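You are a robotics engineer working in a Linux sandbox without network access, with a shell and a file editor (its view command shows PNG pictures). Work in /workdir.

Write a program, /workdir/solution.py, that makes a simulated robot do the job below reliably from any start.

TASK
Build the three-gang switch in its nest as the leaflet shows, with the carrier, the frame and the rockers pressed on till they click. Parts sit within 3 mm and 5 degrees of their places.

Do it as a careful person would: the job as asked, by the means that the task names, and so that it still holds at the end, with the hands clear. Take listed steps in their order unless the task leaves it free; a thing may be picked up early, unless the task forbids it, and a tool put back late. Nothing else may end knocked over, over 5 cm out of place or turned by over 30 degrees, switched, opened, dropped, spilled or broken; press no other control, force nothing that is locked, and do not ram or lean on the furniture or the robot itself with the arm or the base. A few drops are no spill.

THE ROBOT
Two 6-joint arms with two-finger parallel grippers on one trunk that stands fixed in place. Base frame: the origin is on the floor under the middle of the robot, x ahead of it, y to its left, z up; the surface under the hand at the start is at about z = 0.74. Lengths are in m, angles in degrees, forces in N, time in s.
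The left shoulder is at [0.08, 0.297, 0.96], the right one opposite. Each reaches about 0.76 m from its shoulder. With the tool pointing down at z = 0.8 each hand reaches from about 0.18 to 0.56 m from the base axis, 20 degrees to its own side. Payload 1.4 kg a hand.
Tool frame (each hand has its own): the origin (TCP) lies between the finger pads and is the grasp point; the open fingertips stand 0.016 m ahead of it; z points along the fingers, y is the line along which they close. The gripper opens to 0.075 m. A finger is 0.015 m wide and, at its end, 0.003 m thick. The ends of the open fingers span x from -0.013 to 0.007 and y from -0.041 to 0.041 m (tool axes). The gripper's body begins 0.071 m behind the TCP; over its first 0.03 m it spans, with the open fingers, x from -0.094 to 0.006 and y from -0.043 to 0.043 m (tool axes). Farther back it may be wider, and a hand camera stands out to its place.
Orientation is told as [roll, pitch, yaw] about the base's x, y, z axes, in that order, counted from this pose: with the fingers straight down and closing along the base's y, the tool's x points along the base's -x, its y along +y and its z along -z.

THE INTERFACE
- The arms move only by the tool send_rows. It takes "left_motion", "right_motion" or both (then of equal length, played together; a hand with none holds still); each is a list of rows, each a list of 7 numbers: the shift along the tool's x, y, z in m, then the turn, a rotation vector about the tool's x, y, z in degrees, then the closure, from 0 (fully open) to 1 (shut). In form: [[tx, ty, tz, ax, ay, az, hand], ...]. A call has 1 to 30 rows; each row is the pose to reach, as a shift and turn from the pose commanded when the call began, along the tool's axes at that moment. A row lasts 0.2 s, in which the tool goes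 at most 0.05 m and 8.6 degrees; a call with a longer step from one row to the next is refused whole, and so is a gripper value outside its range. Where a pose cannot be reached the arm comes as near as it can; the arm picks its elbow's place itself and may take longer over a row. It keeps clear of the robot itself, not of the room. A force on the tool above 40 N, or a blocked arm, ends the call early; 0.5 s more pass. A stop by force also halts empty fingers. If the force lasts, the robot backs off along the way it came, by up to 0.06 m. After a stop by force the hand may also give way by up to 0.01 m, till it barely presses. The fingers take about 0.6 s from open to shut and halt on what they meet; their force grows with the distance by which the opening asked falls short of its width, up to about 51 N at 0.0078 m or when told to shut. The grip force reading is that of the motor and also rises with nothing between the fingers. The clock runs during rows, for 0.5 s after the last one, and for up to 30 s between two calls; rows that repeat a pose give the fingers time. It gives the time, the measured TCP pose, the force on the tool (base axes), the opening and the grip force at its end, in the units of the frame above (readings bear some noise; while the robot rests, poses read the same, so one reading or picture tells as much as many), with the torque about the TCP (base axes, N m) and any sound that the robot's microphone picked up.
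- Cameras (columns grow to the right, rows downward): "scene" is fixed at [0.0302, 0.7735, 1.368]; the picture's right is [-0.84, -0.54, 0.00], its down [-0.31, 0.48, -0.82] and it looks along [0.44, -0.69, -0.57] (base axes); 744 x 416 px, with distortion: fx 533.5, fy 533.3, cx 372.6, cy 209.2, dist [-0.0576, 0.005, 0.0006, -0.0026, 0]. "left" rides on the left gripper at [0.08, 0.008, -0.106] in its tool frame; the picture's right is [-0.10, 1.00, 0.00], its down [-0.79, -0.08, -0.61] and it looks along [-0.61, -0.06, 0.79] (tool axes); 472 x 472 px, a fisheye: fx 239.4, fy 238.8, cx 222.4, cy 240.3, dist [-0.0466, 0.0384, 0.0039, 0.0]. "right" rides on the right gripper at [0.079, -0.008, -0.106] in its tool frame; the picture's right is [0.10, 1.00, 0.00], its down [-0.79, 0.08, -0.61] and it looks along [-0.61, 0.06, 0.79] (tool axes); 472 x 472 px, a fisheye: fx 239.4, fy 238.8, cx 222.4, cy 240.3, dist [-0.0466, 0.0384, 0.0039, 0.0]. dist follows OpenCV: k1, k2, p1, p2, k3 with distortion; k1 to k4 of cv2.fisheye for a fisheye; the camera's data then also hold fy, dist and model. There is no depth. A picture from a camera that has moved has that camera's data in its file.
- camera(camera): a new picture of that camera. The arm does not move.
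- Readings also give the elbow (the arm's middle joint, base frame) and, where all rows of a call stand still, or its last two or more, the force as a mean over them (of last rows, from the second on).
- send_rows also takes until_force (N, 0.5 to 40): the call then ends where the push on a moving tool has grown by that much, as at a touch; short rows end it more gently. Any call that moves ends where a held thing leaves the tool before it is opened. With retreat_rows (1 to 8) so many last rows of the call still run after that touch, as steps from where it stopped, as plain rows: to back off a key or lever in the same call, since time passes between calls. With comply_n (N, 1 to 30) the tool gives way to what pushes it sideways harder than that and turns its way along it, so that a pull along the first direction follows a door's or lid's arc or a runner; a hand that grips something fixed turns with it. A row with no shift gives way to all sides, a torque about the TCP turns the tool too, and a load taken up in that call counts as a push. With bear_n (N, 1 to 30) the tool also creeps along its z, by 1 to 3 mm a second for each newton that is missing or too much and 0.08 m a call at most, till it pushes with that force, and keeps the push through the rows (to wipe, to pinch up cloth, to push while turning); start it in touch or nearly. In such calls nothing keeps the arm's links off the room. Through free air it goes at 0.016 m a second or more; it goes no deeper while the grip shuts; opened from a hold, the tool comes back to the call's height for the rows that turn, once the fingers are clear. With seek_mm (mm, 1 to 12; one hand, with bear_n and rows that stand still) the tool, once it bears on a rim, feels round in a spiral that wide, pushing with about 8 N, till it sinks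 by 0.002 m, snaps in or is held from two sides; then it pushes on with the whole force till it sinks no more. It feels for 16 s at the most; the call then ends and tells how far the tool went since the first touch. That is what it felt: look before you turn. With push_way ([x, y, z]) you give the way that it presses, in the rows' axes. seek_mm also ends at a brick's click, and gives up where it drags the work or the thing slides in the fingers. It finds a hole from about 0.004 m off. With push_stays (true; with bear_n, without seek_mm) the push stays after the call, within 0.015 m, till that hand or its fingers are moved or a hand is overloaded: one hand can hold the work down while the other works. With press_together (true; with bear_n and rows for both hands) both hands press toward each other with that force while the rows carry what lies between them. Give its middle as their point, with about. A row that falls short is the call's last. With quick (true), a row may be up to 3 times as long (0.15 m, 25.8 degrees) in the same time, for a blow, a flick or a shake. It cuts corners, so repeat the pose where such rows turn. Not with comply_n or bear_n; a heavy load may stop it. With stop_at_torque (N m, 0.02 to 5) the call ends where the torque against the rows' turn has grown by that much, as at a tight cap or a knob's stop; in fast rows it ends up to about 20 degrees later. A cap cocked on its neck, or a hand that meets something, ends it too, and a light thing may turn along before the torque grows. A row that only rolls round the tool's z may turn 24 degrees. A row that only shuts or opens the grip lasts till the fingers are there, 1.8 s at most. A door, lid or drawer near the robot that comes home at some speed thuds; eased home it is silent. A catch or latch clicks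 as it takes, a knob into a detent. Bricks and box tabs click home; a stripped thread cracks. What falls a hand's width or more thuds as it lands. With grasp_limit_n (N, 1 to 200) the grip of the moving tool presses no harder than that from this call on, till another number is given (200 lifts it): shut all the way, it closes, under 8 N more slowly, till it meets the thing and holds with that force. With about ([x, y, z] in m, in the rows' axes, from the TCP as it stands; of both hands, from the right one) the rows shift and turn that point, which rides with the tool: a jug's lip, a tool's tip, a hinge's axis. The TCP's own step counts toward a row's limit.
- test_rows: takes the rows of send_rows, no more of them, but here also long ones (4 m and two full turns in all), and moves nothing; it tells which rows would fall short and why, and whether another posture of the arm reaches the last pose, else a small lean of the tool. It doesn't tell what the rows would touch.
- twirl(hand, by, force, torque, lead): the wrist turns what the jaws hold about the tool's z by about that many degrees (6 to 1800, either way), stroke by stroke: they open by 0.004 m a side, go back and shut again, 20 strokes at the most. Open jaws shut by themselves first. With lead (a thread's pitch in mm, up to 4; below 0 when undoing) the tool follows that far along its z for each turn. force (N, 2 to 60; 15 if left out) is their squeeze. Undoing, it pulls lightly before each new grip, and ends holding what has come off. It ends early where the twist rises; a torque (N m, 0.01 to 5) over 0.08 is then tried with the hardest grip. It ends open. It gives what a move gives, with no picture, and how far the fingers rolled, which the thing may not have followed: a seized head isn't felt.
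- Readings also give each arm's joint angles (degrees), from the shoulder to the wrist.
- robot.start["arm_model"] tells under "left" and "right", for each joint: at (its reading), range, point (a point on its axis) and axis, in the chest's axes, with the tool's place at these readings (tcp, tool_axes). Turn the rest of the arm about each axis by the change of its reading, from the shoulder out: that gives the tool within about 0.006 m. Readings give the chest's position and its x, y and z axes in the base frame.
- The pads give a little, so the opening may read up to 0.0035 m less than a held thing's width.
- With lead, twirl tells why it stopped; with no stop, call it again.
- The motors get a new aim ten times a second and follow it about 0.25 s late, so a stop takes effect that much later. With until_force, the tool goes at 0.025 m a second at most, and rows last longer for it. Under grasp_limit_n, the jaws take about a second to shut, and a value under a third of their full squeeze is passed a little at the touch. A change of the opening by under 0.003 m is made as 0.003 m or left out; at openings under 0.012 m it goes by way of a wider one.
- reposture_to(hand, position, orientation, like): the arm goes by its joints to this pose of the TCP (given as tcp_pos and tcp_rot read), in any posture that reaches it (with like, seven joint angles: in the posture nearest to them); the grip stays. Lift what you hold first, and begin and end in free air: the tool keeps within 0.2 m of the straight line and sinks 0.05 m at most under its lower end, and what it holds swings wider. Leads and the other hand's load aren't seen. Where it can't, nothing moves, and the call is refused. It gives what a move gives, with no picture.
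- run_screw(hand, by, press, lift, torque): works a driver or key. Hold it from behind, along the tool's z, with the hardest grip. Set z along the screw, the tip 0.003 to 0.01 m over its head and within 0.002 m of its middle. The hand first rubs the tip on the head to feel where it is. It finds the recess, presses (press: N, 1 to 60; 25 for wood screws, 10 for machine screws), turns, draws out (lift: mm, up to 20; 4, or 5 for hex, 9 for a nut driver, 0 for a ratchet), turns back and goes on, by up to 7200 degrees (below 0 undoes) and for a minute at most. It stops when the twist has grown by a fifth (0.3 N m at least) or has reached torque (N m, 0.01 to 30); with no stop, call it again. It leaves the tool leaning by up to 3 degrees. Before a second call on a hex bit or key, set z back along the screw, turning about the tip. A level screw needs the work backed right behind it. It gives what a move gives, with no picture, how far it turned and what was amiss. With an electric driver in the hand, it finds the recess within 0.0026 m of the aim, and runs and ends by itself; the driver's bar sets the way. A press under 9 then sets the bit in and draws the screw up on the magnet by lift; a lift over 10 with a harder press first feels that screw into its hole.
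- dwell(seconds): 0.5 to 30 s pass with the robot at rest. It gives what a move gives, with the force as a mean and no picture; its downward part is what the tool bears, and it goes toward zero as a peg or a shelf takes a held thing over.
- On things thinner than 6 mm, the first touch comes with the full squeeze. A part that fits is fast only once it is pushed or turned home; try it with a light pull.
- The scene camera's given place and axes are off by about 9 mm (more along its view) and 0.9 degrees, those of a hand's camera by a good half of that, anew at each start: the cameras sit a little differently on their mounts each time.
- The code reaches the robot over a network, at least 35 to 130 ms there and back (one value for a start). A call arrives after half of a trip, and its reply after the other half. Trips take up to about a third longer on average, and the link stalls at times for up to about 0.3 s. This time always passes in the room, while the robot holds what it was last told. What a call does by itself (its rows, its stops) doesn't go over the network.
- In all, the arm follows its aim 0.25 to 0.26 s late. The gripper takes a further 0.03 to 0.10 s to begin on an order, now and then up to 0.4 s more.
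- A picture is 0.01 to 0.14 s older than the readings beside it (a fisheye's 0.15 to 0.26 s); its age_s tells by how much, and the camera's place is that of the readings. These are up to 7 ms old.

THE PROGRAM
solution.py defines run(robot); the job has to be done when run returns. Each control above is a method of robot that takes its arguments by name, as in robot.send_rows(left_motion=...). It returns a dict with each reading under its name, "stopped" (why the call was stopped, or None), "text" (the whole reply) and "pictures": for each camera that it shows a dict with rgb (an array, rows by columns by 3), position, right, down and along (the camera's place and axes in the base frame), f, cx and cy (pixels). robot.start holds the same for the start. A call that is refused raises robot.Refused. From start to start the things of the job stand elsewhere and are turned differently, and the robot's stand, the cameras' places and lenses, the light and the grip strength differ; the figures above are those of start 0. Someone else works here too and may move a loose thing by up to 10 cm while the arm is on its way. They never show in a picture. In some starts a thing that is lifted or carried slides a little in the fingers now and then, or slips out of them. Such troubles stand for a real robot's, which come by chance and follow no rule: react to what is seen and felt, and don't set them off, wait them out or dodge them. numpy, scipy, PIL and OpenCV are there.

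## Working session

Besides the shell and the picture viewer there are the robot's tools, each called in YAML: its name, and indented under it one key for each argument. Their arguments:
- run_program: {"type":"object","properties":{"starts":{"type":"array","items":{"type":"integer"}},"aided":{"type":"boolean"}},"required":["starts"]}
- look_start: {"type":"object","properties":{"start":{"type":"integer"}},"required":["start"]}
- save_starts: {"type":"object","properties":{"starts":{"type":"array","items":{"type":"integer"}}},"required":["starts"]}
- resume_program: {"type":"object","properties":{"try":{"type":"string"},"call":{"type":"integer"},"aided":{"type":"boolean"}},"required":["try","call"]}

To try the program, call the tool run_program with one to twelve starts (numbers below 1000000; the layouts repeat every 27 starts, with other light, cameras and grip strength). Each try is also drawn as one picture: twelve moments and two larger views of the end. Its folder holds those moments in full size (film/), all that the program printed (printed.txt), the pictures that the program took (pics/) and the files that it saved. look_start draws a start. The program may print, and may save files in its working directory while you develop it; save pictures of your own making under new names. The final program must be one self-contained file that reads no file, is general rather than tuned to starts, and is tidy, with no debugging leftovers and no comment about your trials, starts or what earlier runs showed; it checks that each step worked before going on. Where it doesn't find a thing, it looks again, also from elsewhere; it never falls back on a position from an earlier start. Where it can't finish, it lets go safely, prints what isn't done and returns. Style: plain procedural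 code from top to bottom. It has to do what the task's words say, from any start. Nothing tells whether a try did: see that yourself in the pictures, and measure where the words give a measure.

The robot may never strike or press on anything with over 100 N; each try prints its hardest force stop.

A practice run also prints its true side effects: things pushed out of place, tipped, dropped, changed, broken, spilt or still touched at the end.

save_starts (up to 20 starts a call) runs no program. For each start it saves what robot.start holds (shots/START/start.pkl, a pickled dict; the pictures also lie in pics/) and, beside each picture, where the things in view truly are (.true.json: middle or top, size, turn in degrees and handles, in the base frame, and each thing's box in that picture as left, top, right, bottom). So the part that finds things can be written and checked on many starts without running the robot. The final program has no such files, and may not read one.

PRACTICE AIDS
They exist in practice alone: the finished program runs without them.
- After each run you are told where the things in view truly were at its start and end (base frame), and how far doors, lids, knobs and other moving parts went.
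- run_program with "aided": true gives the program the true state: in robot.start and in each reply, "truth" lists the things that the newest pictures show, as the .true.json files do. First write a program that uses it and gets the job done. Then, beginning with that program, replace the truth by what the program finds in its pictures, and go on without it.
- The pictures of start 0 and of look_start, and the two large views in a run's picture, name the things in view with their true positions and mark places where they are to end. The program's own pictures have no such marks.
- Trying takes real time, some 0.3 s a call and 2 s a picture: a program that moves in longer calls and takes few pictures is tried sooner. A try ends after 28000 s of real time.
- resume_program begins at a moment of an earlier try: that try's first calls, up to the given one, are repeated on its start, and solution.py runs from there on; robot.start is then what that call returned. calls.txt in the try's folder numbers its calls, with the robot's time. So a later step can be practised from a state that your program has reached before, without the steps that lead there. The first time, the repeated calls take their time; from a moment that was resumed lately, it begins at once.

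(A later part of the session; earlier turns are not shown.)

View /workdir/v/a.png

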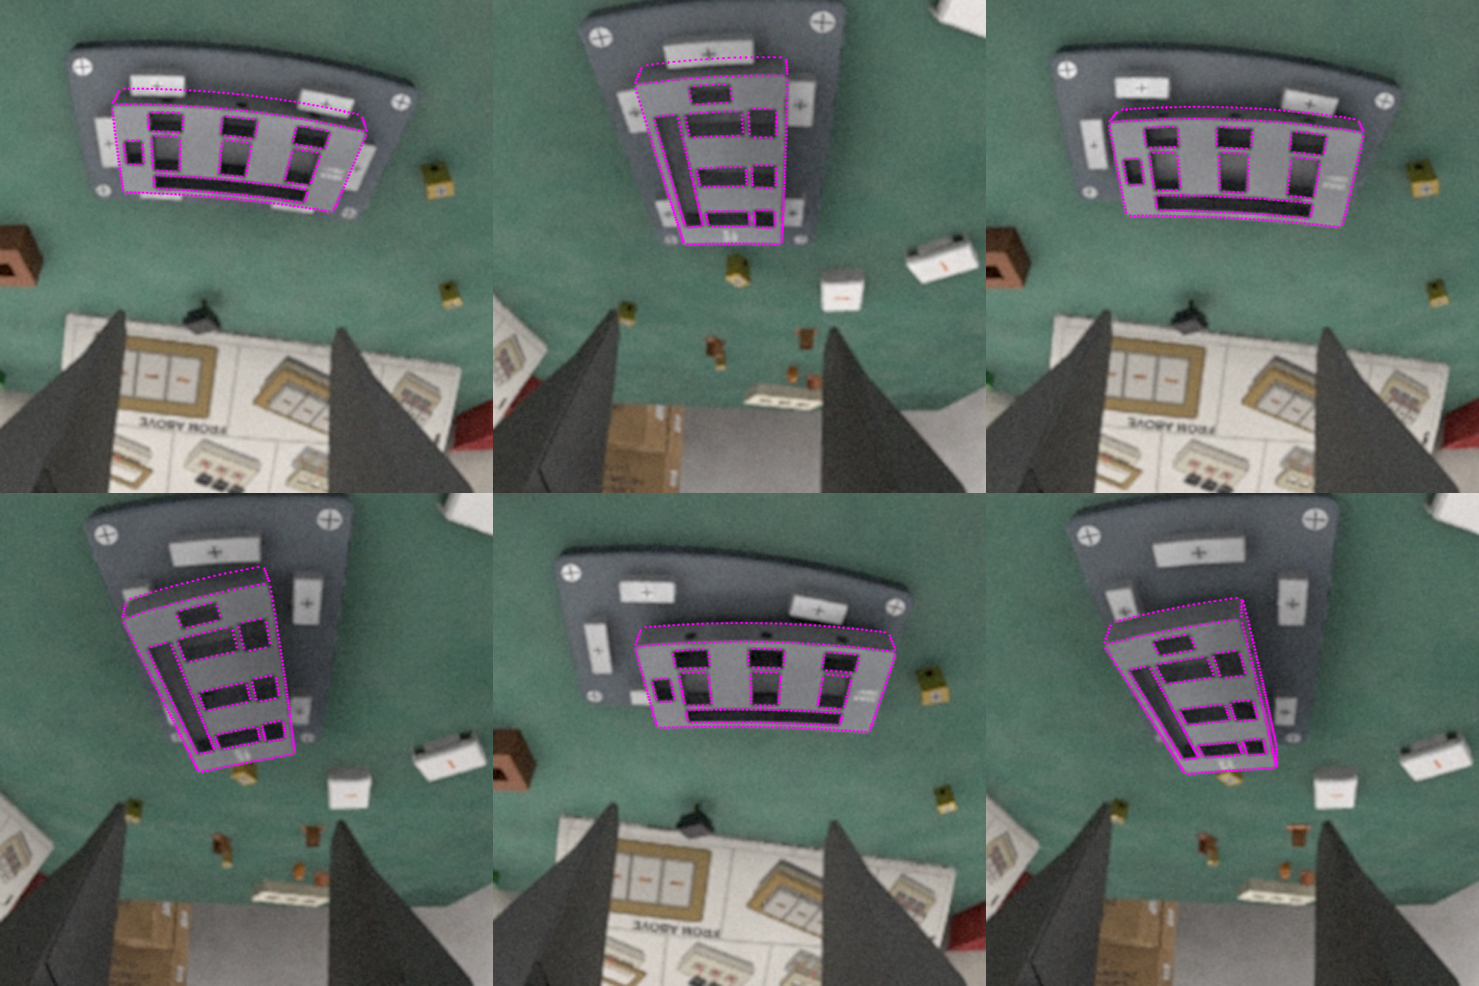

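```bash
cd /workdir; ls; wc -l lib?.py final.py
```

```text
__pycache__
an1.py
an2.py
an3.py
bak
build.py
cam.py
cap_dev.py
chk.py
dev.py
dims.py
dims2.py
dims3.py
drop_dev.py
dv.py
e1.py
e2.py
e3.py
e4.py
e5.py
e6.py
e7.py
ed.py
edge.py
ev.sh
ex2.py
ex3.py
ex4.py
ex5.py
ex6.py
exp.py
far2_dev.py
far_dev.py
final.py
fing.py
full_dev.py
head.py
kin.py
kinba.py
lay.py
lg.sh
lib0.py
lib1.py
lib2.py
lib3.py
lib3_old.py
lib4.py
lib4_old.py
lib5.py
mont.py
nest27.pkl
nestba.py
o1.txt
o2.txt
part_dev.py
peek_dev.py
pics
res_dev.py
rng.py
runs
sh.py
shots
show.py
slip_dev.py
solution.py
start0
sv56.pkl
sv57.pkl
sv58.pkl
sv61.pkl
sv64.pkl
sv65.pkl
sv68.pkl
sv72.pkl
sv74.pkl
sv77.pkl
t1.py
t10.py
t11.py
t12.py
t13.py
t14.py
t15.py
t16.py
t17.py
t18.py
t19.py
t2.py
t20.py
t21.py
t22.py
t23.py
t24.py
t25.py
t26.py
t27.py
t28.py
t29.py
t3.py
t30.py
t31.py
t32.py
t33.py
t34.py
t35.py
t36.py
t37.py
t38.py
t39.py
t4.py
t40.py
t41.py
t42.py
t43.py
t44.py
t45.py
t46.py
t47.py
t48.py
t49.py
t5.py
t50.py
t51.py
t52.py
t53.py
t54.py
t55.py
t56.py
t57.py
t58.py
t59.py
t6.py
t60.py
t61.py
t62.py
t63.py
t64.py
t65.py
t66.py
t7.py
t8.py
t9.py
top.txt
v
   593 lib0.py
   221 lib1.py
   389 lib2.py
   382 lib3.py
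   612 lib4.py
   138 lib5.py
  2303 final.py
  4638 total
```

```bash
cd /workdir; cat lib0.py
```

```text
import functools
import itertools
from types import SimpleNamespace

import cv2
import numpy as np
from numpy.linalg import inv, norm
from scipy.optimize import least_squares
from scipy.spatial.transform import Rotation

MM = 0.001
TABLE = 0.74
HANDS = ("left", "right")
SIDE = {"left": 1, "right": -1}
DOWN = np.diag([-1.0, 1.0, -1.0])
OPEN = 0.075

# What the program has found out so far; run() fills it.
S = SimpleNamespace()


# ---------------------------------------------------------------- poses

def pose(rot=np.eye(3), at=(0, 0, 0)):
    T = np.eye(4)
    T[:3, :3], T[:3, 3] = rot, at
    return T


def shift(x=0.0, y=0.0, z=0.0):
    return pose(at=(x, y, z))


def turn(axis, degrees):
    c, s = np.cos(np.radians(degrees)), np.sin(np.radians(degrees))
    i, j = {"x": (1, 2), "y": (2, 0), "z": (0, 1)}[axis]
    T = np.eye(4)
    T[i, i], T[i, j], T[j, i], T[j, j] = c, -s, s, c
    return T


def twist(v):
    """The pose for a rotation vector (radians) followed by a shift."""
    return pose(cv2.Rodrigues(np.array(v[:3], float))[0], v[3:6])


def untwist(T):
    return np.r_[Rotation.from_matrix(T[:3, :3]).as_rotvec(), T[:3, 3]]


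def apply(T, points):
    return np.asarray(points) @ T[:3, :3].T + T[:3, 3]


def angle(A, B):
    return np.degrees(np.arccos(np.clip((np.trace(A[:3, :3].T @ B[:3, :3]) - 1) / 2, -1, 1)))


def blend(A, B, share):
    return A @ twist(untwist(inv(A) @ B) * share)


def aimed(at, heading=0.0, tilt=0.0):
    """A tool pose whose fingers lean out by tilt towards heading."""
    return shift(*at) @ turn("z", heading) @ turn("y", -tilt) @ pose(DOWN)


def yaw_of(T):
    return np.degrees(np.arctan2(T[1, 0], T[0, 0]))


# ---------------------------------------------------------------- the arms

UPPER_ARM, FOREARM, ELBOW_BEND = 0.264, 0.2522, np.radians(13.76)
WRIST, HAND_LENGTH, HAND_OFFSET, SHOULDER_OFFSET = 0.074, 0.1665, 0.0437, 0.02
JOINT_LOW = np.radians([-140, -80, 10, -86, 6, -115])
JOINT_HIGH = np.radians([165, 114, 170, 86, 174, 115])
STICKING = np.radians([0.35, 0.85, 0.8, 0.5, 0.35, 0.45])
ROCKING = STICKING * [1, 1, -1, 1, -1, 1]
# Balls that stand for the hand and the wrist, and for each the corner of the part of the robot's body that it must avoid.
HAND_BALLS = np.array([(x, side * y, z, radius) for side in (-1, 1) for x, y, z, radius in
                       ((-5, 33, -22, 39), (76, 7, -137, 34), (-76, 56, -68, 25))] + [(-44, 0, -166, 30)]) * MM
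BODY = np.array([(0.151, 0.362, 0.86)] * 6 + [(0.151, 0.25, 1.2)])


def arm_base(hand):
    return np.array([0.06, 0.3 * SIDE[hand], 0.96])


def forward(hand, q):
    side, up = SIDE[hand], np.array([0, 0, 1.0])
    out = np.array([np.cos(q[0]), -side * np.sin(q[0]), 0])
    across = np.array([-out[1], out[0], 0])
    slope, pitch = q[1] + q[2] - ELBOW_BEND, np.pi - q[1] - q[2] - q[3]
    down, ahead = out * np.sin(pitch) - up * np.cos(pitch), out * np.cos(pitch) + up * np.sin(pitch)
    wrist = (arm_base(hand) + WRIST * down
             + out * (SHOULDER_OFFSET + UPPER_ARM * np.sin(q[1]) + FOREARM * np.sin(slope))
             + up * (UPPER_ARM * np.cos(q[1]) + FOREARM * np.cos(slope)))
    z = down * np.sin(q[4]) - side * across * np.cos(q[4])
    beside = across * np.sin(q[4]) + side * down * np.cos(q[4])
    x = -ahead * np.cos(q[5]) - side * beside * np.sin(q[5])
    y = beside * np.cos(q[5]) - side * ahead * np.sin(q[5])
    return pose(np.column_stack([x, y, z]), wrist + HAND_OFFSET * x + HAND_LENGTH * z)


def inverse(hand, T):
    """Joint angles for one or many tool poses, and the length the arm has to spare."""
    side = SIDE[hand]
    x, y, z = T[..., :3, 0], T[..., :3, 1], T[..., :3, 2]
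    wrist = T[..., :3, 3] - HAND_OFFSET * x - HAND_LENGTH * z - arm_base(hand)
    swing = np.arctan2(wrist[..., 1], wrist[..., 0])
    c, s = np.cos(swing), np.sin(swing)
    pitch = np.arctan2(z[..., 0] * c + z[..., 1] * s, -z[..., 2])
    lean = np.arcsin(np.clip(z[..., 1] * c - z[..., 0] * s, -1, 1))
    far = np.hypot(wrist[..., 0], wrist[..., 1]) - SHOULDER_OFFSET - WRIST * np.sin(pitch)
    high = wrist[..., 2] + WRIST * np.cos(pitch)
    span = np.hypot(far, high)
    bend = np.arccos(np.clip((span ** 2 - UPPER_ARM ** 2 - FOREARM ** 2) / (2 * UPPER_ARM * FOREARM), -1, 1))
    shoulder = np.arctan2(far, high) - np.arctan2(FOREARM * np.sin(bend), UPPER_ARM + FOREARM * np.cos(bend))
    ahead = np.stack([c * np.cos(pitch), s * np.cos(pitch), np.sin(pitch)], -1)
    roll = np.arctan2((y * ahead).sum(-1), -(x * ahead).sum(-1))
    elbow = bend + ELBOW_BEND
    q = [-side * swing, shoulder, elbow, np.pi - pitch - shoulder - elbow, np.pi / 2 + side * lean, -side * roll]
    return np.stack(q, -1), UPPER_ARM + FOREARM - span


def body_room(T):
    """For one or many tool poses, how far the hand stays from the robot's body."""
    places = HAND_BALLS[:, :3] @ T[..., :3, :3].swapaxes(-1, -2) + T[..., None, :3, 3]
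    outside = np.abs(places) - BODY
    return (norm(np.maximum(outside, 0), axis=-1) - HAND_BALLS[:, 3]).min(-1)


def reachable(hand, T, spare=0.006):
    q, left_over = inverse(hand, T)
    return (left_over > spare) & (q > JOINT_LOW).all(-1) & (q < JOINT_HIGH).all(-1) & (body_room(T) > 4 * spare - 0.016)


def drawn_in(hand, T, spare=0.005):
    """The pose, brought nearer till the arm has some length to spare: fully stretched, it feels false forces."""
    way = (arm_base(hand) - T[:3, 3]) * [1, 1, 0]
    for _ in range(4):
        T = shift(*way / norm(way) * max(0, spare - inverse(hand, T)[1])) @ T
    return T


def unbent(hand, T):
    """The pose, pitched and rolled about the TCP till the wrist's joints are within their ranges."""
    for _ in range(6):
        q = inverse(hand, T)[0]
        over = q - np.clip(q, JOINT_LOW - np.radians(1), JOINT_HIGH + np.radians(1))
        if not over[3] and not over[5]:
            break
        pitch = cv2.Rodrigues(-0.6 * over[3] * np.array([SIDE[hand] * np.sin(q[0]), np.cos(q[0]), 0]))[0]
        T = pose(pitch @ T[:3, :3], T[:3, 3]) @ turn("z", SIDE[hand] * np.degrees(over[5]))
    return T


def weight_levers(q):
    """How hard gravity pulls on each joint, in shares of its pull on the stretched arm."""
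    pitch = np.pi - q[1] - q[2] - q[3]
    hand = np.sin(pitch) * (0.4 + 0.6 * np.sin(q[4]))
    forearm = 0.8 * np.sin(q[1] + q[2] - ELBOW_BEND) + 0.2 * hand
    return np.array([0, 0.55 * np.sin(q[1]) + 0.45 * forearm, forearm, hand, -np.cos(pitch) * np.cos(q[4]), 0])


def true_pose(hand, q, errors=None):
    """Where the tool really is when the motors read q: offsets, sag and the tool's seat."""
    e = S.errors[hand] if errors is None else errors
    return forward(hand, q + e[:6] + e[6:12] * weight_levers(q)) @ twist(e[12:18])


def motor_pose(hand, T):
    """The pose that the motors read when the tool really is at T."""
    e = S.errors[hand]
    real = inverse(hand, T @ inv(twist(e[12:18])))[0]
    q = real - e[:6]
    return forward(hand, q - e[6:12] * weight_levers(q))


def reading(hand, reply=None):
    reply = reply or S.reply
    rot = Rotation.from_euler("xyz", reply[hand + "_tcp_rot"], degrees=True).as_matrix()
    return pose(rot @ DOWN, reply[hand + "_tcp_pos"])


def where(hand):
    return true_pose(hand, inverse(hand, reading(hand))[0])


def width(hand):
    return S.reply[hand + "_width"]


def between(A, B, step=0.035, degrees=7.0):
    count = int(np.ceil(max(norm((B - A)[:3, 3]) / step, angle(A, B) / degrees, 1)))
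    return [blend(A, B, (k + 1) / count) for k in range(count)]


def play(hand, poses, gap=None):
    """Send motor poses as rows and count the catches heard to take. Returns False if the call ended early or fell short."""
    if gap is not None:
        S.gap[hand] = gap
    closure = float(np.clip(1 - S.gap[hand] / OPEN, 0, 1))
    poses = [drawn_in(hand, unbent(hand, T), 3.4 * MM) for T in poses]
    poses = [T for A, B in zip([S.command[hand]] + poses, poses) for T in between(A, B, 0.046, 8.4)]
    for first in range(0, len(poses), 30):
        batch, back = poses[first:first + 30], inv(S.command[hand])
        steps = [untwist(back @ T) for T in batch]
        rows = [[*map(float, v[3:]), *map(float, np.degrees(v[:3])), closure] for v in steps]
        try:
            S.reply = S.robot.send_rows(**{hand + "_motion": rows})
        except S.robot.Refused:
            return False
        S.command[hand] = batch[-1]
        heard = " ".join(line for line in S.reply["text"].splitlines() if line.startswith("heard"))
        S.clicks += heard.count("snap") + heard.count("click") - heard.count("pop")
        if S.reply["stopped"] or "out of reach" in S.reply["text"]:
            S.command[hand], S.rests[hand] = forward(hand, inverse(hand, reading(hand))[0] - S.droop[hand] / 2), 0
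            return False
    return True


def easing(hand, T, rows=16):
    """Rows that rock the joints to and fro about T, ever less, which frees them of their friction."""
    q = inverse(hand, T)[0] - S.droop[hand]
    return [forward(hand, q + ROCKING * strength * (-1) ** k)
            for k, strength in enumerate(np.r_[np.linspace(1.9, 0.4, rows), 0])]


def swing(hand, A, B):
    """Motor poses from A to B with all joints turning evenly."""
    qa, qb = inverse(hand, A)[0], inverse(hand, B)[0]
    count = int(np.ceil(np.degrees(np.abs(qb - qa).max()) / 6)) + 1
    poses = [A]
    for k in range(count):
        poses += between(poses[-1], forward(hand, qa + (qb - qa) * (k + 1) / count), 0.045, 8.2)
    return poses[1:]


def move(hand, T, gap=None):
    """Slowly and straight to the true pose T, and to rest there."""
    goal = motor_pose(hand, T)
    return play(hand, between(S.command[hand], goal, 0.008) + easing(hand, goal), gap)


def at_full_reach(hand, T):
    return inverse(hand, T)[1] < 0.013


def settle(hand, T, within, gap, narrow, lead):
    """Come to rest at the true pose T, as nearly as friction allows; within counts along the room's axes.

    Moving fingers may shake a joint loose, so the pose must also hold once they have gone from gap to narrow.
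    lead is how far beyond T the hand is aimed; it is improved in place. A stretched arm rests at less certain heights.
    """
    stretched = at_full_reach(hand, T)
    attempts, within, blocked = (14, within * np.array([1.4, 1, 1.8]), 0.02) if stretched else (6, within, 0.012)
    for attempt in range(attempts):
        for step in (lambda: move(hand, shift(*lead) @ T, gap), lambda: narrow == gap or play(hand, [S.command[hand]], narrow)):
            if not step():
                return False
            off = (where(hand) - T)[:3, 3]
            note("settle", attempt, r1(off / MM), "spare %.1f" % (inverse(hand, reading(hand))[1] / MM), "t %.0f" % S.reply["time_s"]) if attempt else None
            if norm(off / within) > 1 + 1.2 * attempt / attempts:
                break
        else:
            return True
        if off[2] - lead[2] > blocked:
            return False
        lead -= off / (attempt + 2.5 + 2 * stretched)
    return norm(off / within) < 3 - stretched / 2


# ---------------------------------------------------------------- pictures

def project(pic, points):
    """Pixels of points given in the fisheye camera's frame."""
    k, off = pic["dist"], np.hypot(points[..., 0], points[..., 1]) + 1e-12
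    t = np.arctan2(off, points[..., 2])
    t2 = t * t
    scale = t * (1 + t2 * (k[0] + t2 * (k[1] + t2 * (k[2] + t2 * k[3])))) / off
    return np.stack([pic["cx"] + pic["f"] * scale * points[..., 0],
                     pic["cy"] + pic["fy"] * scale * points[..., 1]], -1)


def rays(pic, pixels):
    k = pic["dist"]
    x, y = (pixels[..., 0] - pic["cx"]) / pic["f"], (pixels[..., 1] - pic["cy"]) / pic["fy"]
    off = np.hypot(x, y) + 1e-12
    grid = np.linspace(0, 1.6, 800)
    t = np.interp(off, grid * (1 + k[0] * grid ** 2 + k[1] * grid ** 4 + k[2] * grid ** 6 + k[3] * grid ** 8), grid)
    return np.stack([np.sin(t) * x / off, np.sin(t) * y / off, np.cos(t)], -1)


def given_pose(pic):
    u, _, v = np.linalg.svd(np.column_stack([pic["right"], pic["down"], pic["along"]]))
    return pose(u @ v, pic["position"])


def camera_pose(pic):
    return true_pose(pic["hand"], pic["q"]) @ S.mount[pic["hand"]]


def prepare(pic, hand, gap):
    """Add to a picture the joint angles, the camera's true pose and the colour gradients."""
    pic = dict(pic, hand=hand, gap=gap)
    pic["q"] = inverse(hand, given_pose(pic) @ inv(S.given_mount[hand]))[0]
    pic["pose"] = camera_pose(pic)
    rgb = cv2.GaussianBlur(pic["rgb"].astype(np.float32), (0, 0), 0.6)
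    tones = np.dstack([rgb.mean(2), 2 * (rgb[..., 0] - rgb[..., 1]), 1.5 * (rgb[..., 2] - rgb[..., 1])])
    pic["dx"], pic["dy"] = cv2.Scharr(tones, -1, 1, 0) / 32, cv2.Scharr(tones, -1, 0, 1) / 32
    return pic


def look(hand):
    return prepare(S.robot.camera(camera=hand)["pictures"][hand], hand, width(hand))


def in_view(pic, pixels, margin=4):
    size = np.array(pic["rgb"].shape[1::-1])
    return ((pixels > margin) & (pixels < size - 1 - margin)).all(-1) & (
        norm(pixels - [pic["cx"], pic["cy"]], axis=-1) < 1.02 * pic["f"] - margin)


def lookup(image, pixels):
    at = np.clip(np.rint(pixels).astype(int), 0, np.array(image.shape[1::-1]) - 1)
    return image[at[..., 1], at[..., 0]]


# ---------------------------------------------------------------- edge models

def rectangle(x, y, z, length, depth, inside=0):
    """Four edges; inside is +1 where the inside is brighter, -1 where darker, 0 if either."""
    corners = [(x + a * length / 2, y + b * depth / 2, z) for a, b in ((-1, -1), (1, -1), (1, 1), (-1, 1))]
    return [(corners[k], corners[(k + 1) % 4], inside) for k in range(4)]


def circle(x, y, z, radius, inside=0):
    corners = [(x + 1.05 * radius * np.cos(a), y + 1.05 * radius * np.sin(a), z) for a in np.arange(10) * np.pi / 5]
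    return [(corners[k], corners[(k + 1) % 10], inside) for k in range(10)]


def box_edges(x, y, low, high, length, depth):
    top, foot = rectangle(x, y, high, length, depth), rectangle(x, y, low, length, depth)
    return top + foot + [(a[0], b[0], 0) for a, b in zip(top, foot)]


def spans(boxes):
    """Lowest and highest corners of boxes given in mm as (x, y, low, high, length, depth)."""
    return np.array([[(x - length / 2, y - depth / 2, low), (x + length / 2, y + depth / 2, high)]
                     for x, y, low, high, length, depth in boxes], float).reshape(-1, 2, 3) * MM


def edge_model(edges, boxes=(), step=1.5):
    """Points along edges, and the boxes that may hide them; from mm."""
    points, ways, signs = [np.zeros((0, 3))], [np.zeros((0, 3))], []
    for a, b, sign in edges:
        a, b = np.array(a, float), np.array(b, float)
        length = norm(b - a)
        count = max(1, round((length - 2) / step))
        share = 0.5 + ((np.arange(count) + 0.5) / count - 0.5) * max(length - 2, 0) / length
        points.append(a + share[:, None] * (b - a))
        ways.append(np.tile((b - a) / length, (count, 1)))
        signs += [sign] * count
    return SimpleNamespace(points=np.vstack(points) * MM, ways=np.vstack(ways), signs=np.array(signs, int),
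                           faces=np.zeros((len(signs), 2, 3)), bevels=np.zeros(len(signs)), boxes=spans(boxes))


def picked(model, which):
    return SimpleNamespace(**{name: value if name == "boxes" else value[which] for name, value in vars(model).items()})


def joined(models):
    return SimpleNamespace(**{name: np.concatenate([getattr(m, name) for m in models]) for name in vars(models[0])})


def inside(points, boxes, margin=0.0):
    return ((points[..., None, :] > boxes[:, 0] - margin) & (points[..., None, :] < boxes[:, 1] + margin)).all(-1).any(-1)


def solid(layers, marks=(), step=1.2):
    """The edge model of a body made of layers, each some boxes and the bevel of their outer edges."""
    body, models = spans([box for boxes, _ in layers for box in boxes]), [edge_model(marks, (), step)]
    for boxes, bevel in layers:
        for box in boxes:
            model = edge_model(box_edges(*box), [box], step)
            across = np.sign(model.points - model.boxes[0].mean(0))[:, None] * np.eye(3)
            model.faces = across[np.abs(model.ways) < 0.5].reshape(-1, 2, 3)
            filled = [inside(model.points + 1e-4 * (a * model.faces[:, 0] + b * model.faces[:, 1]), body)
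                      for a, b in ((1, 1), (1, -1), (-1, 1))]
            outer = (np.abs(model.points) > np.abs(spans(boxes)).max((0, 1)) - 1e-6)[:, :2].any(1)
            model.bevels = bevel * MM * outer
            end = np.abs((model.points - model.boxes[0].mean(0)) * model.ways).sum(1) + model.bevels
            whole = end < np.abs((model.boxes[0, 1] - model.boxes[0, 0]) * model.ways).sum(1) / 2
            models.append(picked(model, ~np.any(filled, axis=0) & whole))
    return joined(models)


def outline(model, eye):
    """Where the edges show from this eye, bevels allowed for, and how sharp they look."""
    facing = np.einsum("nij,nj->ni", model.faces, eye - model.points)
    crease = (facing > 0).all(1)
    first = np.where(crease, 0.5, (facing[:, 0] > 0) == (facing.sum(1) > 0))[:, None]
    cut = first * model.faces[:, 0] + (1 - first) * model.faces[:, 1]
    sharp = np.where(crease, 0.5 / (1 + (model.bevels / (0.6 * MM)) ** 2), 1.0)
    return model.points - cut * model.bevels[:, None], sharp


def hidden(points, eye, boxes):
    """Which points the boxes hide from the eye."""
    way = (eye - points + 1e-10)[:, None]
    a, b = (boxes[:, 0] + 2e-5 - points[:, None]) / way, (boxes[:, 1] - 2e-5 - points[:, None]) / way
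    return (np.maximum(np.minimum(a, b).max(2), 0) < np.minimum(np.maximum(a, b).min(2), 1)).any(1)


def edge_pixels(pic, T, points, ways):
    """Pixels and outward normals of edge points; T takes them to the camera's frame."""
    pixels = project(pic, apply(T, points))
    along = project(pic, apply(T, points + ways * 1e-4)) - pixels
    along /= norm(along, axis=1, keepdims=True) + 1e-12
    return pixels, np.column_stack([along[:, 1], -along[:, 0]])


def match_edges(pic, T, model, reach, covered=None):
    """Find in the picture the edge nearest to each visible model point."""
    points, sharp = outline(model, inv(T)[:3, 3])
    pixels, normals = edge_pixels(pic, T, points, model.ways)
    seen = in_view(pic, pixels) & ~hidden(model.points, inv(T)[:3, 3], model.boxes)
    if covered is not None:
        seen &= ~lookup(covered, pixels)
    pixels, normals, signs = pixels[seen], normals[seen], model.signs[seen, None]
    if not seen.any():
        return points[seen], pixels, normals, np.zeros(0), np.zeros(0)
    offsets = np.arange(-np.ceil(2.5 * reach + 1), np.ceil(2.5 * reach + 1) + 0.1, 0.5)
    at = (pixels[:, None] + offsets[:, None] * normals[:, None]).astype(np.float32)
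    slope = (cv2.remap(pic["dx"], at, None, cv2.INTER_CUBIC) * normals[:, None, :1]
             + cv2.remap(pic["dy"], at, None, cv2.INTER_CUBIC) * normals[:, None, 1:])
    strength = np.where(signs == 0, norm(slope, axis=2), np.maximum(0, slope[..., 0] * signs))
    peaks = (strength[:, 1:-1] >= strength[:, :-2]) & (strength[:, 1:-1] > strength[:, 2:])
    merit = peaks * np.sqrt(strength[:, 1:-1]) * np.exp(-0.5 * (offsets[1:-1] / (1.5 * reach)) ** 2)
    row, k = np.arange(len(pixels)), merit.argmax(1) + 1
    before, peak, after = strength[row, k - 1], strength[row, k], strength[row, k + 1]
    off = offsets[k] + np.clip(0.25 * (before - after) / np.minimum(before - 2 * peak + after, -1e-6), -0.5, 0.5)
    weights = (merit.max(1) > 0) * peak ** 2 / (peak ** 2 + 16) * np.exp(-0.5 * (off / reach) ** 2)
    return points[seen], pixels + normals * off[:, None], normals, weights * sharp[seen], sharp[seen]


def fit_edges(views, T, spread, reaches=(3, 2, 1.5, 1, 1, 0.7, 0.7), seat=np.eye(4)):
    """Move the pose T till the model's edges lie on those in the pictures.

    views holds (picture, camera pose, model, covered pixels). spread says how far T may be
    off about (degrees) and along (mm) its own axes; the model sits at seat in T.
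    Returns the model's pose and the share of its edges found.
    """
    scale, v, score = np.r_[np.radians(spread[:3]), np.array(spread[3:]) * MM], np.zeros(6), 0.0
    for reach in reaches:
        normal, side, found = np.eye(6), v.copy(), np.zeros(2)
        for pic, camera, model, covered in views:
            start = inv(camera) @ T
            points, pixels, normals, weights, worth = match_edges(pic, start @ twist(v * scale) @ seat, model, reach, covered)
            misses = [((project(pic, apply(start @ twist((v + d) * scale) @ seat, points)) - pixels) * normals).sum(1)
                      for d in np.vstack([np.zeros(6), np.eye(6) * 1e-3])]
            slopes = (np.array(misses[1:]) - misses[0]) / 1e-3
            normal += (slopes * weights) @ slopes.T
            side += (slopes * weights) @ misses[0]
            found += weights.sum(), worth.sum()
        v -= np.linalg.solve(normal, side)
        score = found[0] / max(found[1], 10)
    return T @ twist(v * scale) @ seat, score


def search_edges(pic, T, model, pixels_off, yaws=(0,), scales=(1,), covered=None):
    """The pose near T (model to camera) whose edges fit best, over shifts, turns and distances."""
    slope = cv2.GaussianBlur(np.dstack([pic["dx"][..., 0], pic["dy"][..., 0]]), (0, 0), 1.2)
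    slope /= norm(slope, axis=2, keepdims=True) + 4
    if covered is not None:
        slope[covered] = 0
    pad = 2 * pixels_off + 1
    slope = np.pad(slope, ((pad, pad), (pad, pad), (0, 0)))
    seen = ~hidden(model.points, inv(T)[:3, 3], model.boxes)
    seen &= np.cumsum(seen) % max(1, seen.sum() // 200) == 0
    best = (-np.inf, T, np.zeros(2))
    for yaw, scale in itertools.product(yaws, scales):
        tried = T @ turn("z", yaw)
        tried[:3, 3] *= scale
        pixels, normals = edge_pixels(pic, tried, model.points[seen], model.ways[seen])
        corners = np.clip(np.rint(pixels).astype(int) + pad - pixels_off, 0, np.array(slope.shape[1::-1]) - pad)
        votes = np.zeros((pad, pad), np.float32)
        for (u, v), normal, sign in zip(corners, normals.astype(np.float32), model.signs[seen]):
            vote = slope[v:v + pad, u:u + pad] @ normal
            votes += vote * sign if sign else 0.6 * np.abs(vote)
        if votes.max() > best[0]:
            best = (votes.max(), tried, np.array(np.unravel_index(votes.argmax(), votes.shape))[::-1] - pixels_off)
    _, T, off = best
    middle = project(pic, T[:3, 3])
    return twist(np.r_[np.cross(rays(pic, middle), rays(pic, middle + off)), 0, 0, 0]) @ T


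# ---------------------------------------------------------------- the fingers

def finger_model(gap):
    """The fingers' outline as their own camera sees it, in the tool's frame."""
    edges = []
    for side in (-1, 1):
        for a, b in (((6.8, 2.6, 15), (6.8, 5.6, -2)), ((7, 6.3, -9), (7, 16.1, -33)),
                     ((-11, -0.1, 14), (-41.6, 1.55, -22)), ((7, -0.3, 16), (7, 2.7, 16))):
            edges.append((*[(x, side * (gap / MM / 2 + y), z) for x, y, z in (a, b)], 0))
    model = edge_model(edges, step=1.5)
    return picked(model, np.repeat(np.arange(len(model.points)), np.where(model.points[:, 2] > 15.9 * MM, 4, 1)))


def fill(mask, pic, T, corners, value=1):
    """Paint the outline of a convex body with these corners."""
    pairs = np.array(list(itertools.combinations(range(len(corners)), 2)))
    share = np.linspace(0, 1, 5)[:, None, None]
    points = (corners[pairs[:, 0]] * share + corners[pairs[:, 1]] * (1 - share)).reshape(-1, 3)
    outline = cv2.convexHull(np.rint(project(pic, apply(T, points)) * 8).astype(np.int32))
    cv2.fillConvexPoly(mask, outline, value, cv2.LINE_8, 3)


def finger_pieces(gap):
    """Each finger as convex pieces, in the tool's frame."""
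    levels = [(16, -6.5, 0, 2.5), (-6, -25, 0, 6.3), (-45, -60, 0, 22), (-62, -94, 0, 24)]
    return [np.array([(x, side * (gap / MM / 2 + y), z) for z, back, inner, outer in pair
                      for x, y in ((7, inner), (7, outer), (back, inner), (back, inner + 2.5))]) * MM
            for side in (-1, 1) for pair in zip(levels, levels[1:])]


def hand_mask(pic, margin=2):
    """The pixels that the hand itself covers."""
    mask, T = np.zeros(pic["rgb"].shape[:2], np.uint8), inv(S.mount[pic["hand"]])
    for piece in finger_pieces(pic["gap"]):
        fill(mask, pic, T, piece)
    mask[int(project(pic, apply(T, [0.007, 0, -0.05]))[1]):] = 1
    return cv2.dilate(mask, np.ones((2 * margin + 1,) * 2, np.uint8)) > 0


def covered_in(pic):
    if "covered" not in pic:
        pic["covered"] = hand_mask(pic)
    return pic["covered"]


# ---------------------------------------------------------------- the nest
# Its frame: origin in the middle of the housing's top, x along it towards the lamp, y towards the bar.

PITCH = 30
GANGS = (-PITCH, 0, PITCH)
QUARTERS = list(itertools.product((-1, 1), repeat=2))
POSTS = [(a * 57.5, 0, -14, -6.6, 9.5, 29.6) for a in (-1, 1)] + [(a * 34, b * 31.45, -14, -6.6, 21.7, 9.7) for a, b in QUARTERS]
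POCKETS = ([(0, 17.95, 72.3, 9.1), (44.45, 0.25, 8.4, 14.4)] + [(x, 0.4, 12.4, 20.55) for x in GANGS]
           + [(x, -17.35, 14.4, 10.1) for x in GANGS])
FIXTURE_EDGES = ([edge for x, y, _, high, length, depth in POSTS for edge in rectangle(x, y, high, length, depth, 1)]
                 + [edge for a, b in QUARTERS for edge in circle(a * 66.8, b * 37.8, -13.3, 4.1, 1)])


def pocket_edges(z):
    return [edge for x, y, length, depth in POCKETS for edge in rectangle(x, y, z, length, depth, -1)]


HOUSING_BOX = (0, 0, -14, 0, 104, 52)
BARE_NEST = edge_model(FIXTURE_EDGES, (), 2)
EMPTY_NEST = edge_model(FIXTURE_EDGES + rectangle(0, 0, 0, 104, 52, 1) + pocket_edges(0), [HOUSING_BOX], 2)


def start_up(robot):
    S.robot, S.reply = robot, robot.start
    S.command = {hand: reading(hand) for hand in HANDS}
    S.loose, S.built, S.fixtures, S.failed, S.held, S.working = [], [], [], [], None, None
    S.droop = {hand: np.zeros(6) for hand in HANDS}
    S.gap = {hand: OPEN for hand in HANDS}
    S.rests = {hand: 30 for hand in HANDS}
    S.errors = {hand: np.zeros(18) for hand in HANDS}
    S.gains, S.given_mount, S.mount, S.sightings, S.nest, S.clicks = {}, {}, {}, [], None, 0
    S.detours, S.searches, S.losses, S.in_order, S.doubted = 0, 0, 0, [], []
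    for hand in HANDS:
        model = robot.start["arm_model"][hand]
        u, _, v = np.linalg.svd(np.array(model["tool_axes"]).T)
        tool = pose(u @ v, robot.start[hand + "_tcp_pos"])
        S.given_mount[hand] = S.mount[hand] = inv(tool) @ given_pose(robot.start["pictures"][hand])


def fit_mount(hand, pics):
    """Where the camera really sits on the hand, from the fingers' outline at several openings."""
    views = [(pic, np.eye(4), finger_model(pic["gap"]), None) for pic in pics]
    by_hue = [(dict(pic, dx=pic["dx"][..., [1, 1]], dy=pic["dy"][..., [1, 1]]), *rest) for pic, *rest in views]
    given, spread, best = inv(S.given_mount[hand]), (0.4, 0.4, 0.4, 10, 10, 10), (0, None)
    for along, (pic, _, model, _) in itertools.product(np.arange(-0.018, 0.013, 0.006), by_hue[::2]):
        T = pose(given[:3, :3], search_edges(pic, shift(z=along) @ given, model, 26)[:3, 3])
        best = max(best, fit_edges(by_hue, T, spread, (4, 3, 3, 2, 2, 1.5))[::-1], key=lambda found: found[0])
    T, score = fit_edges(views, best[1], spread, (1.5, 1, 1, 0.7, 0.7))
    return score, inv(T)
```

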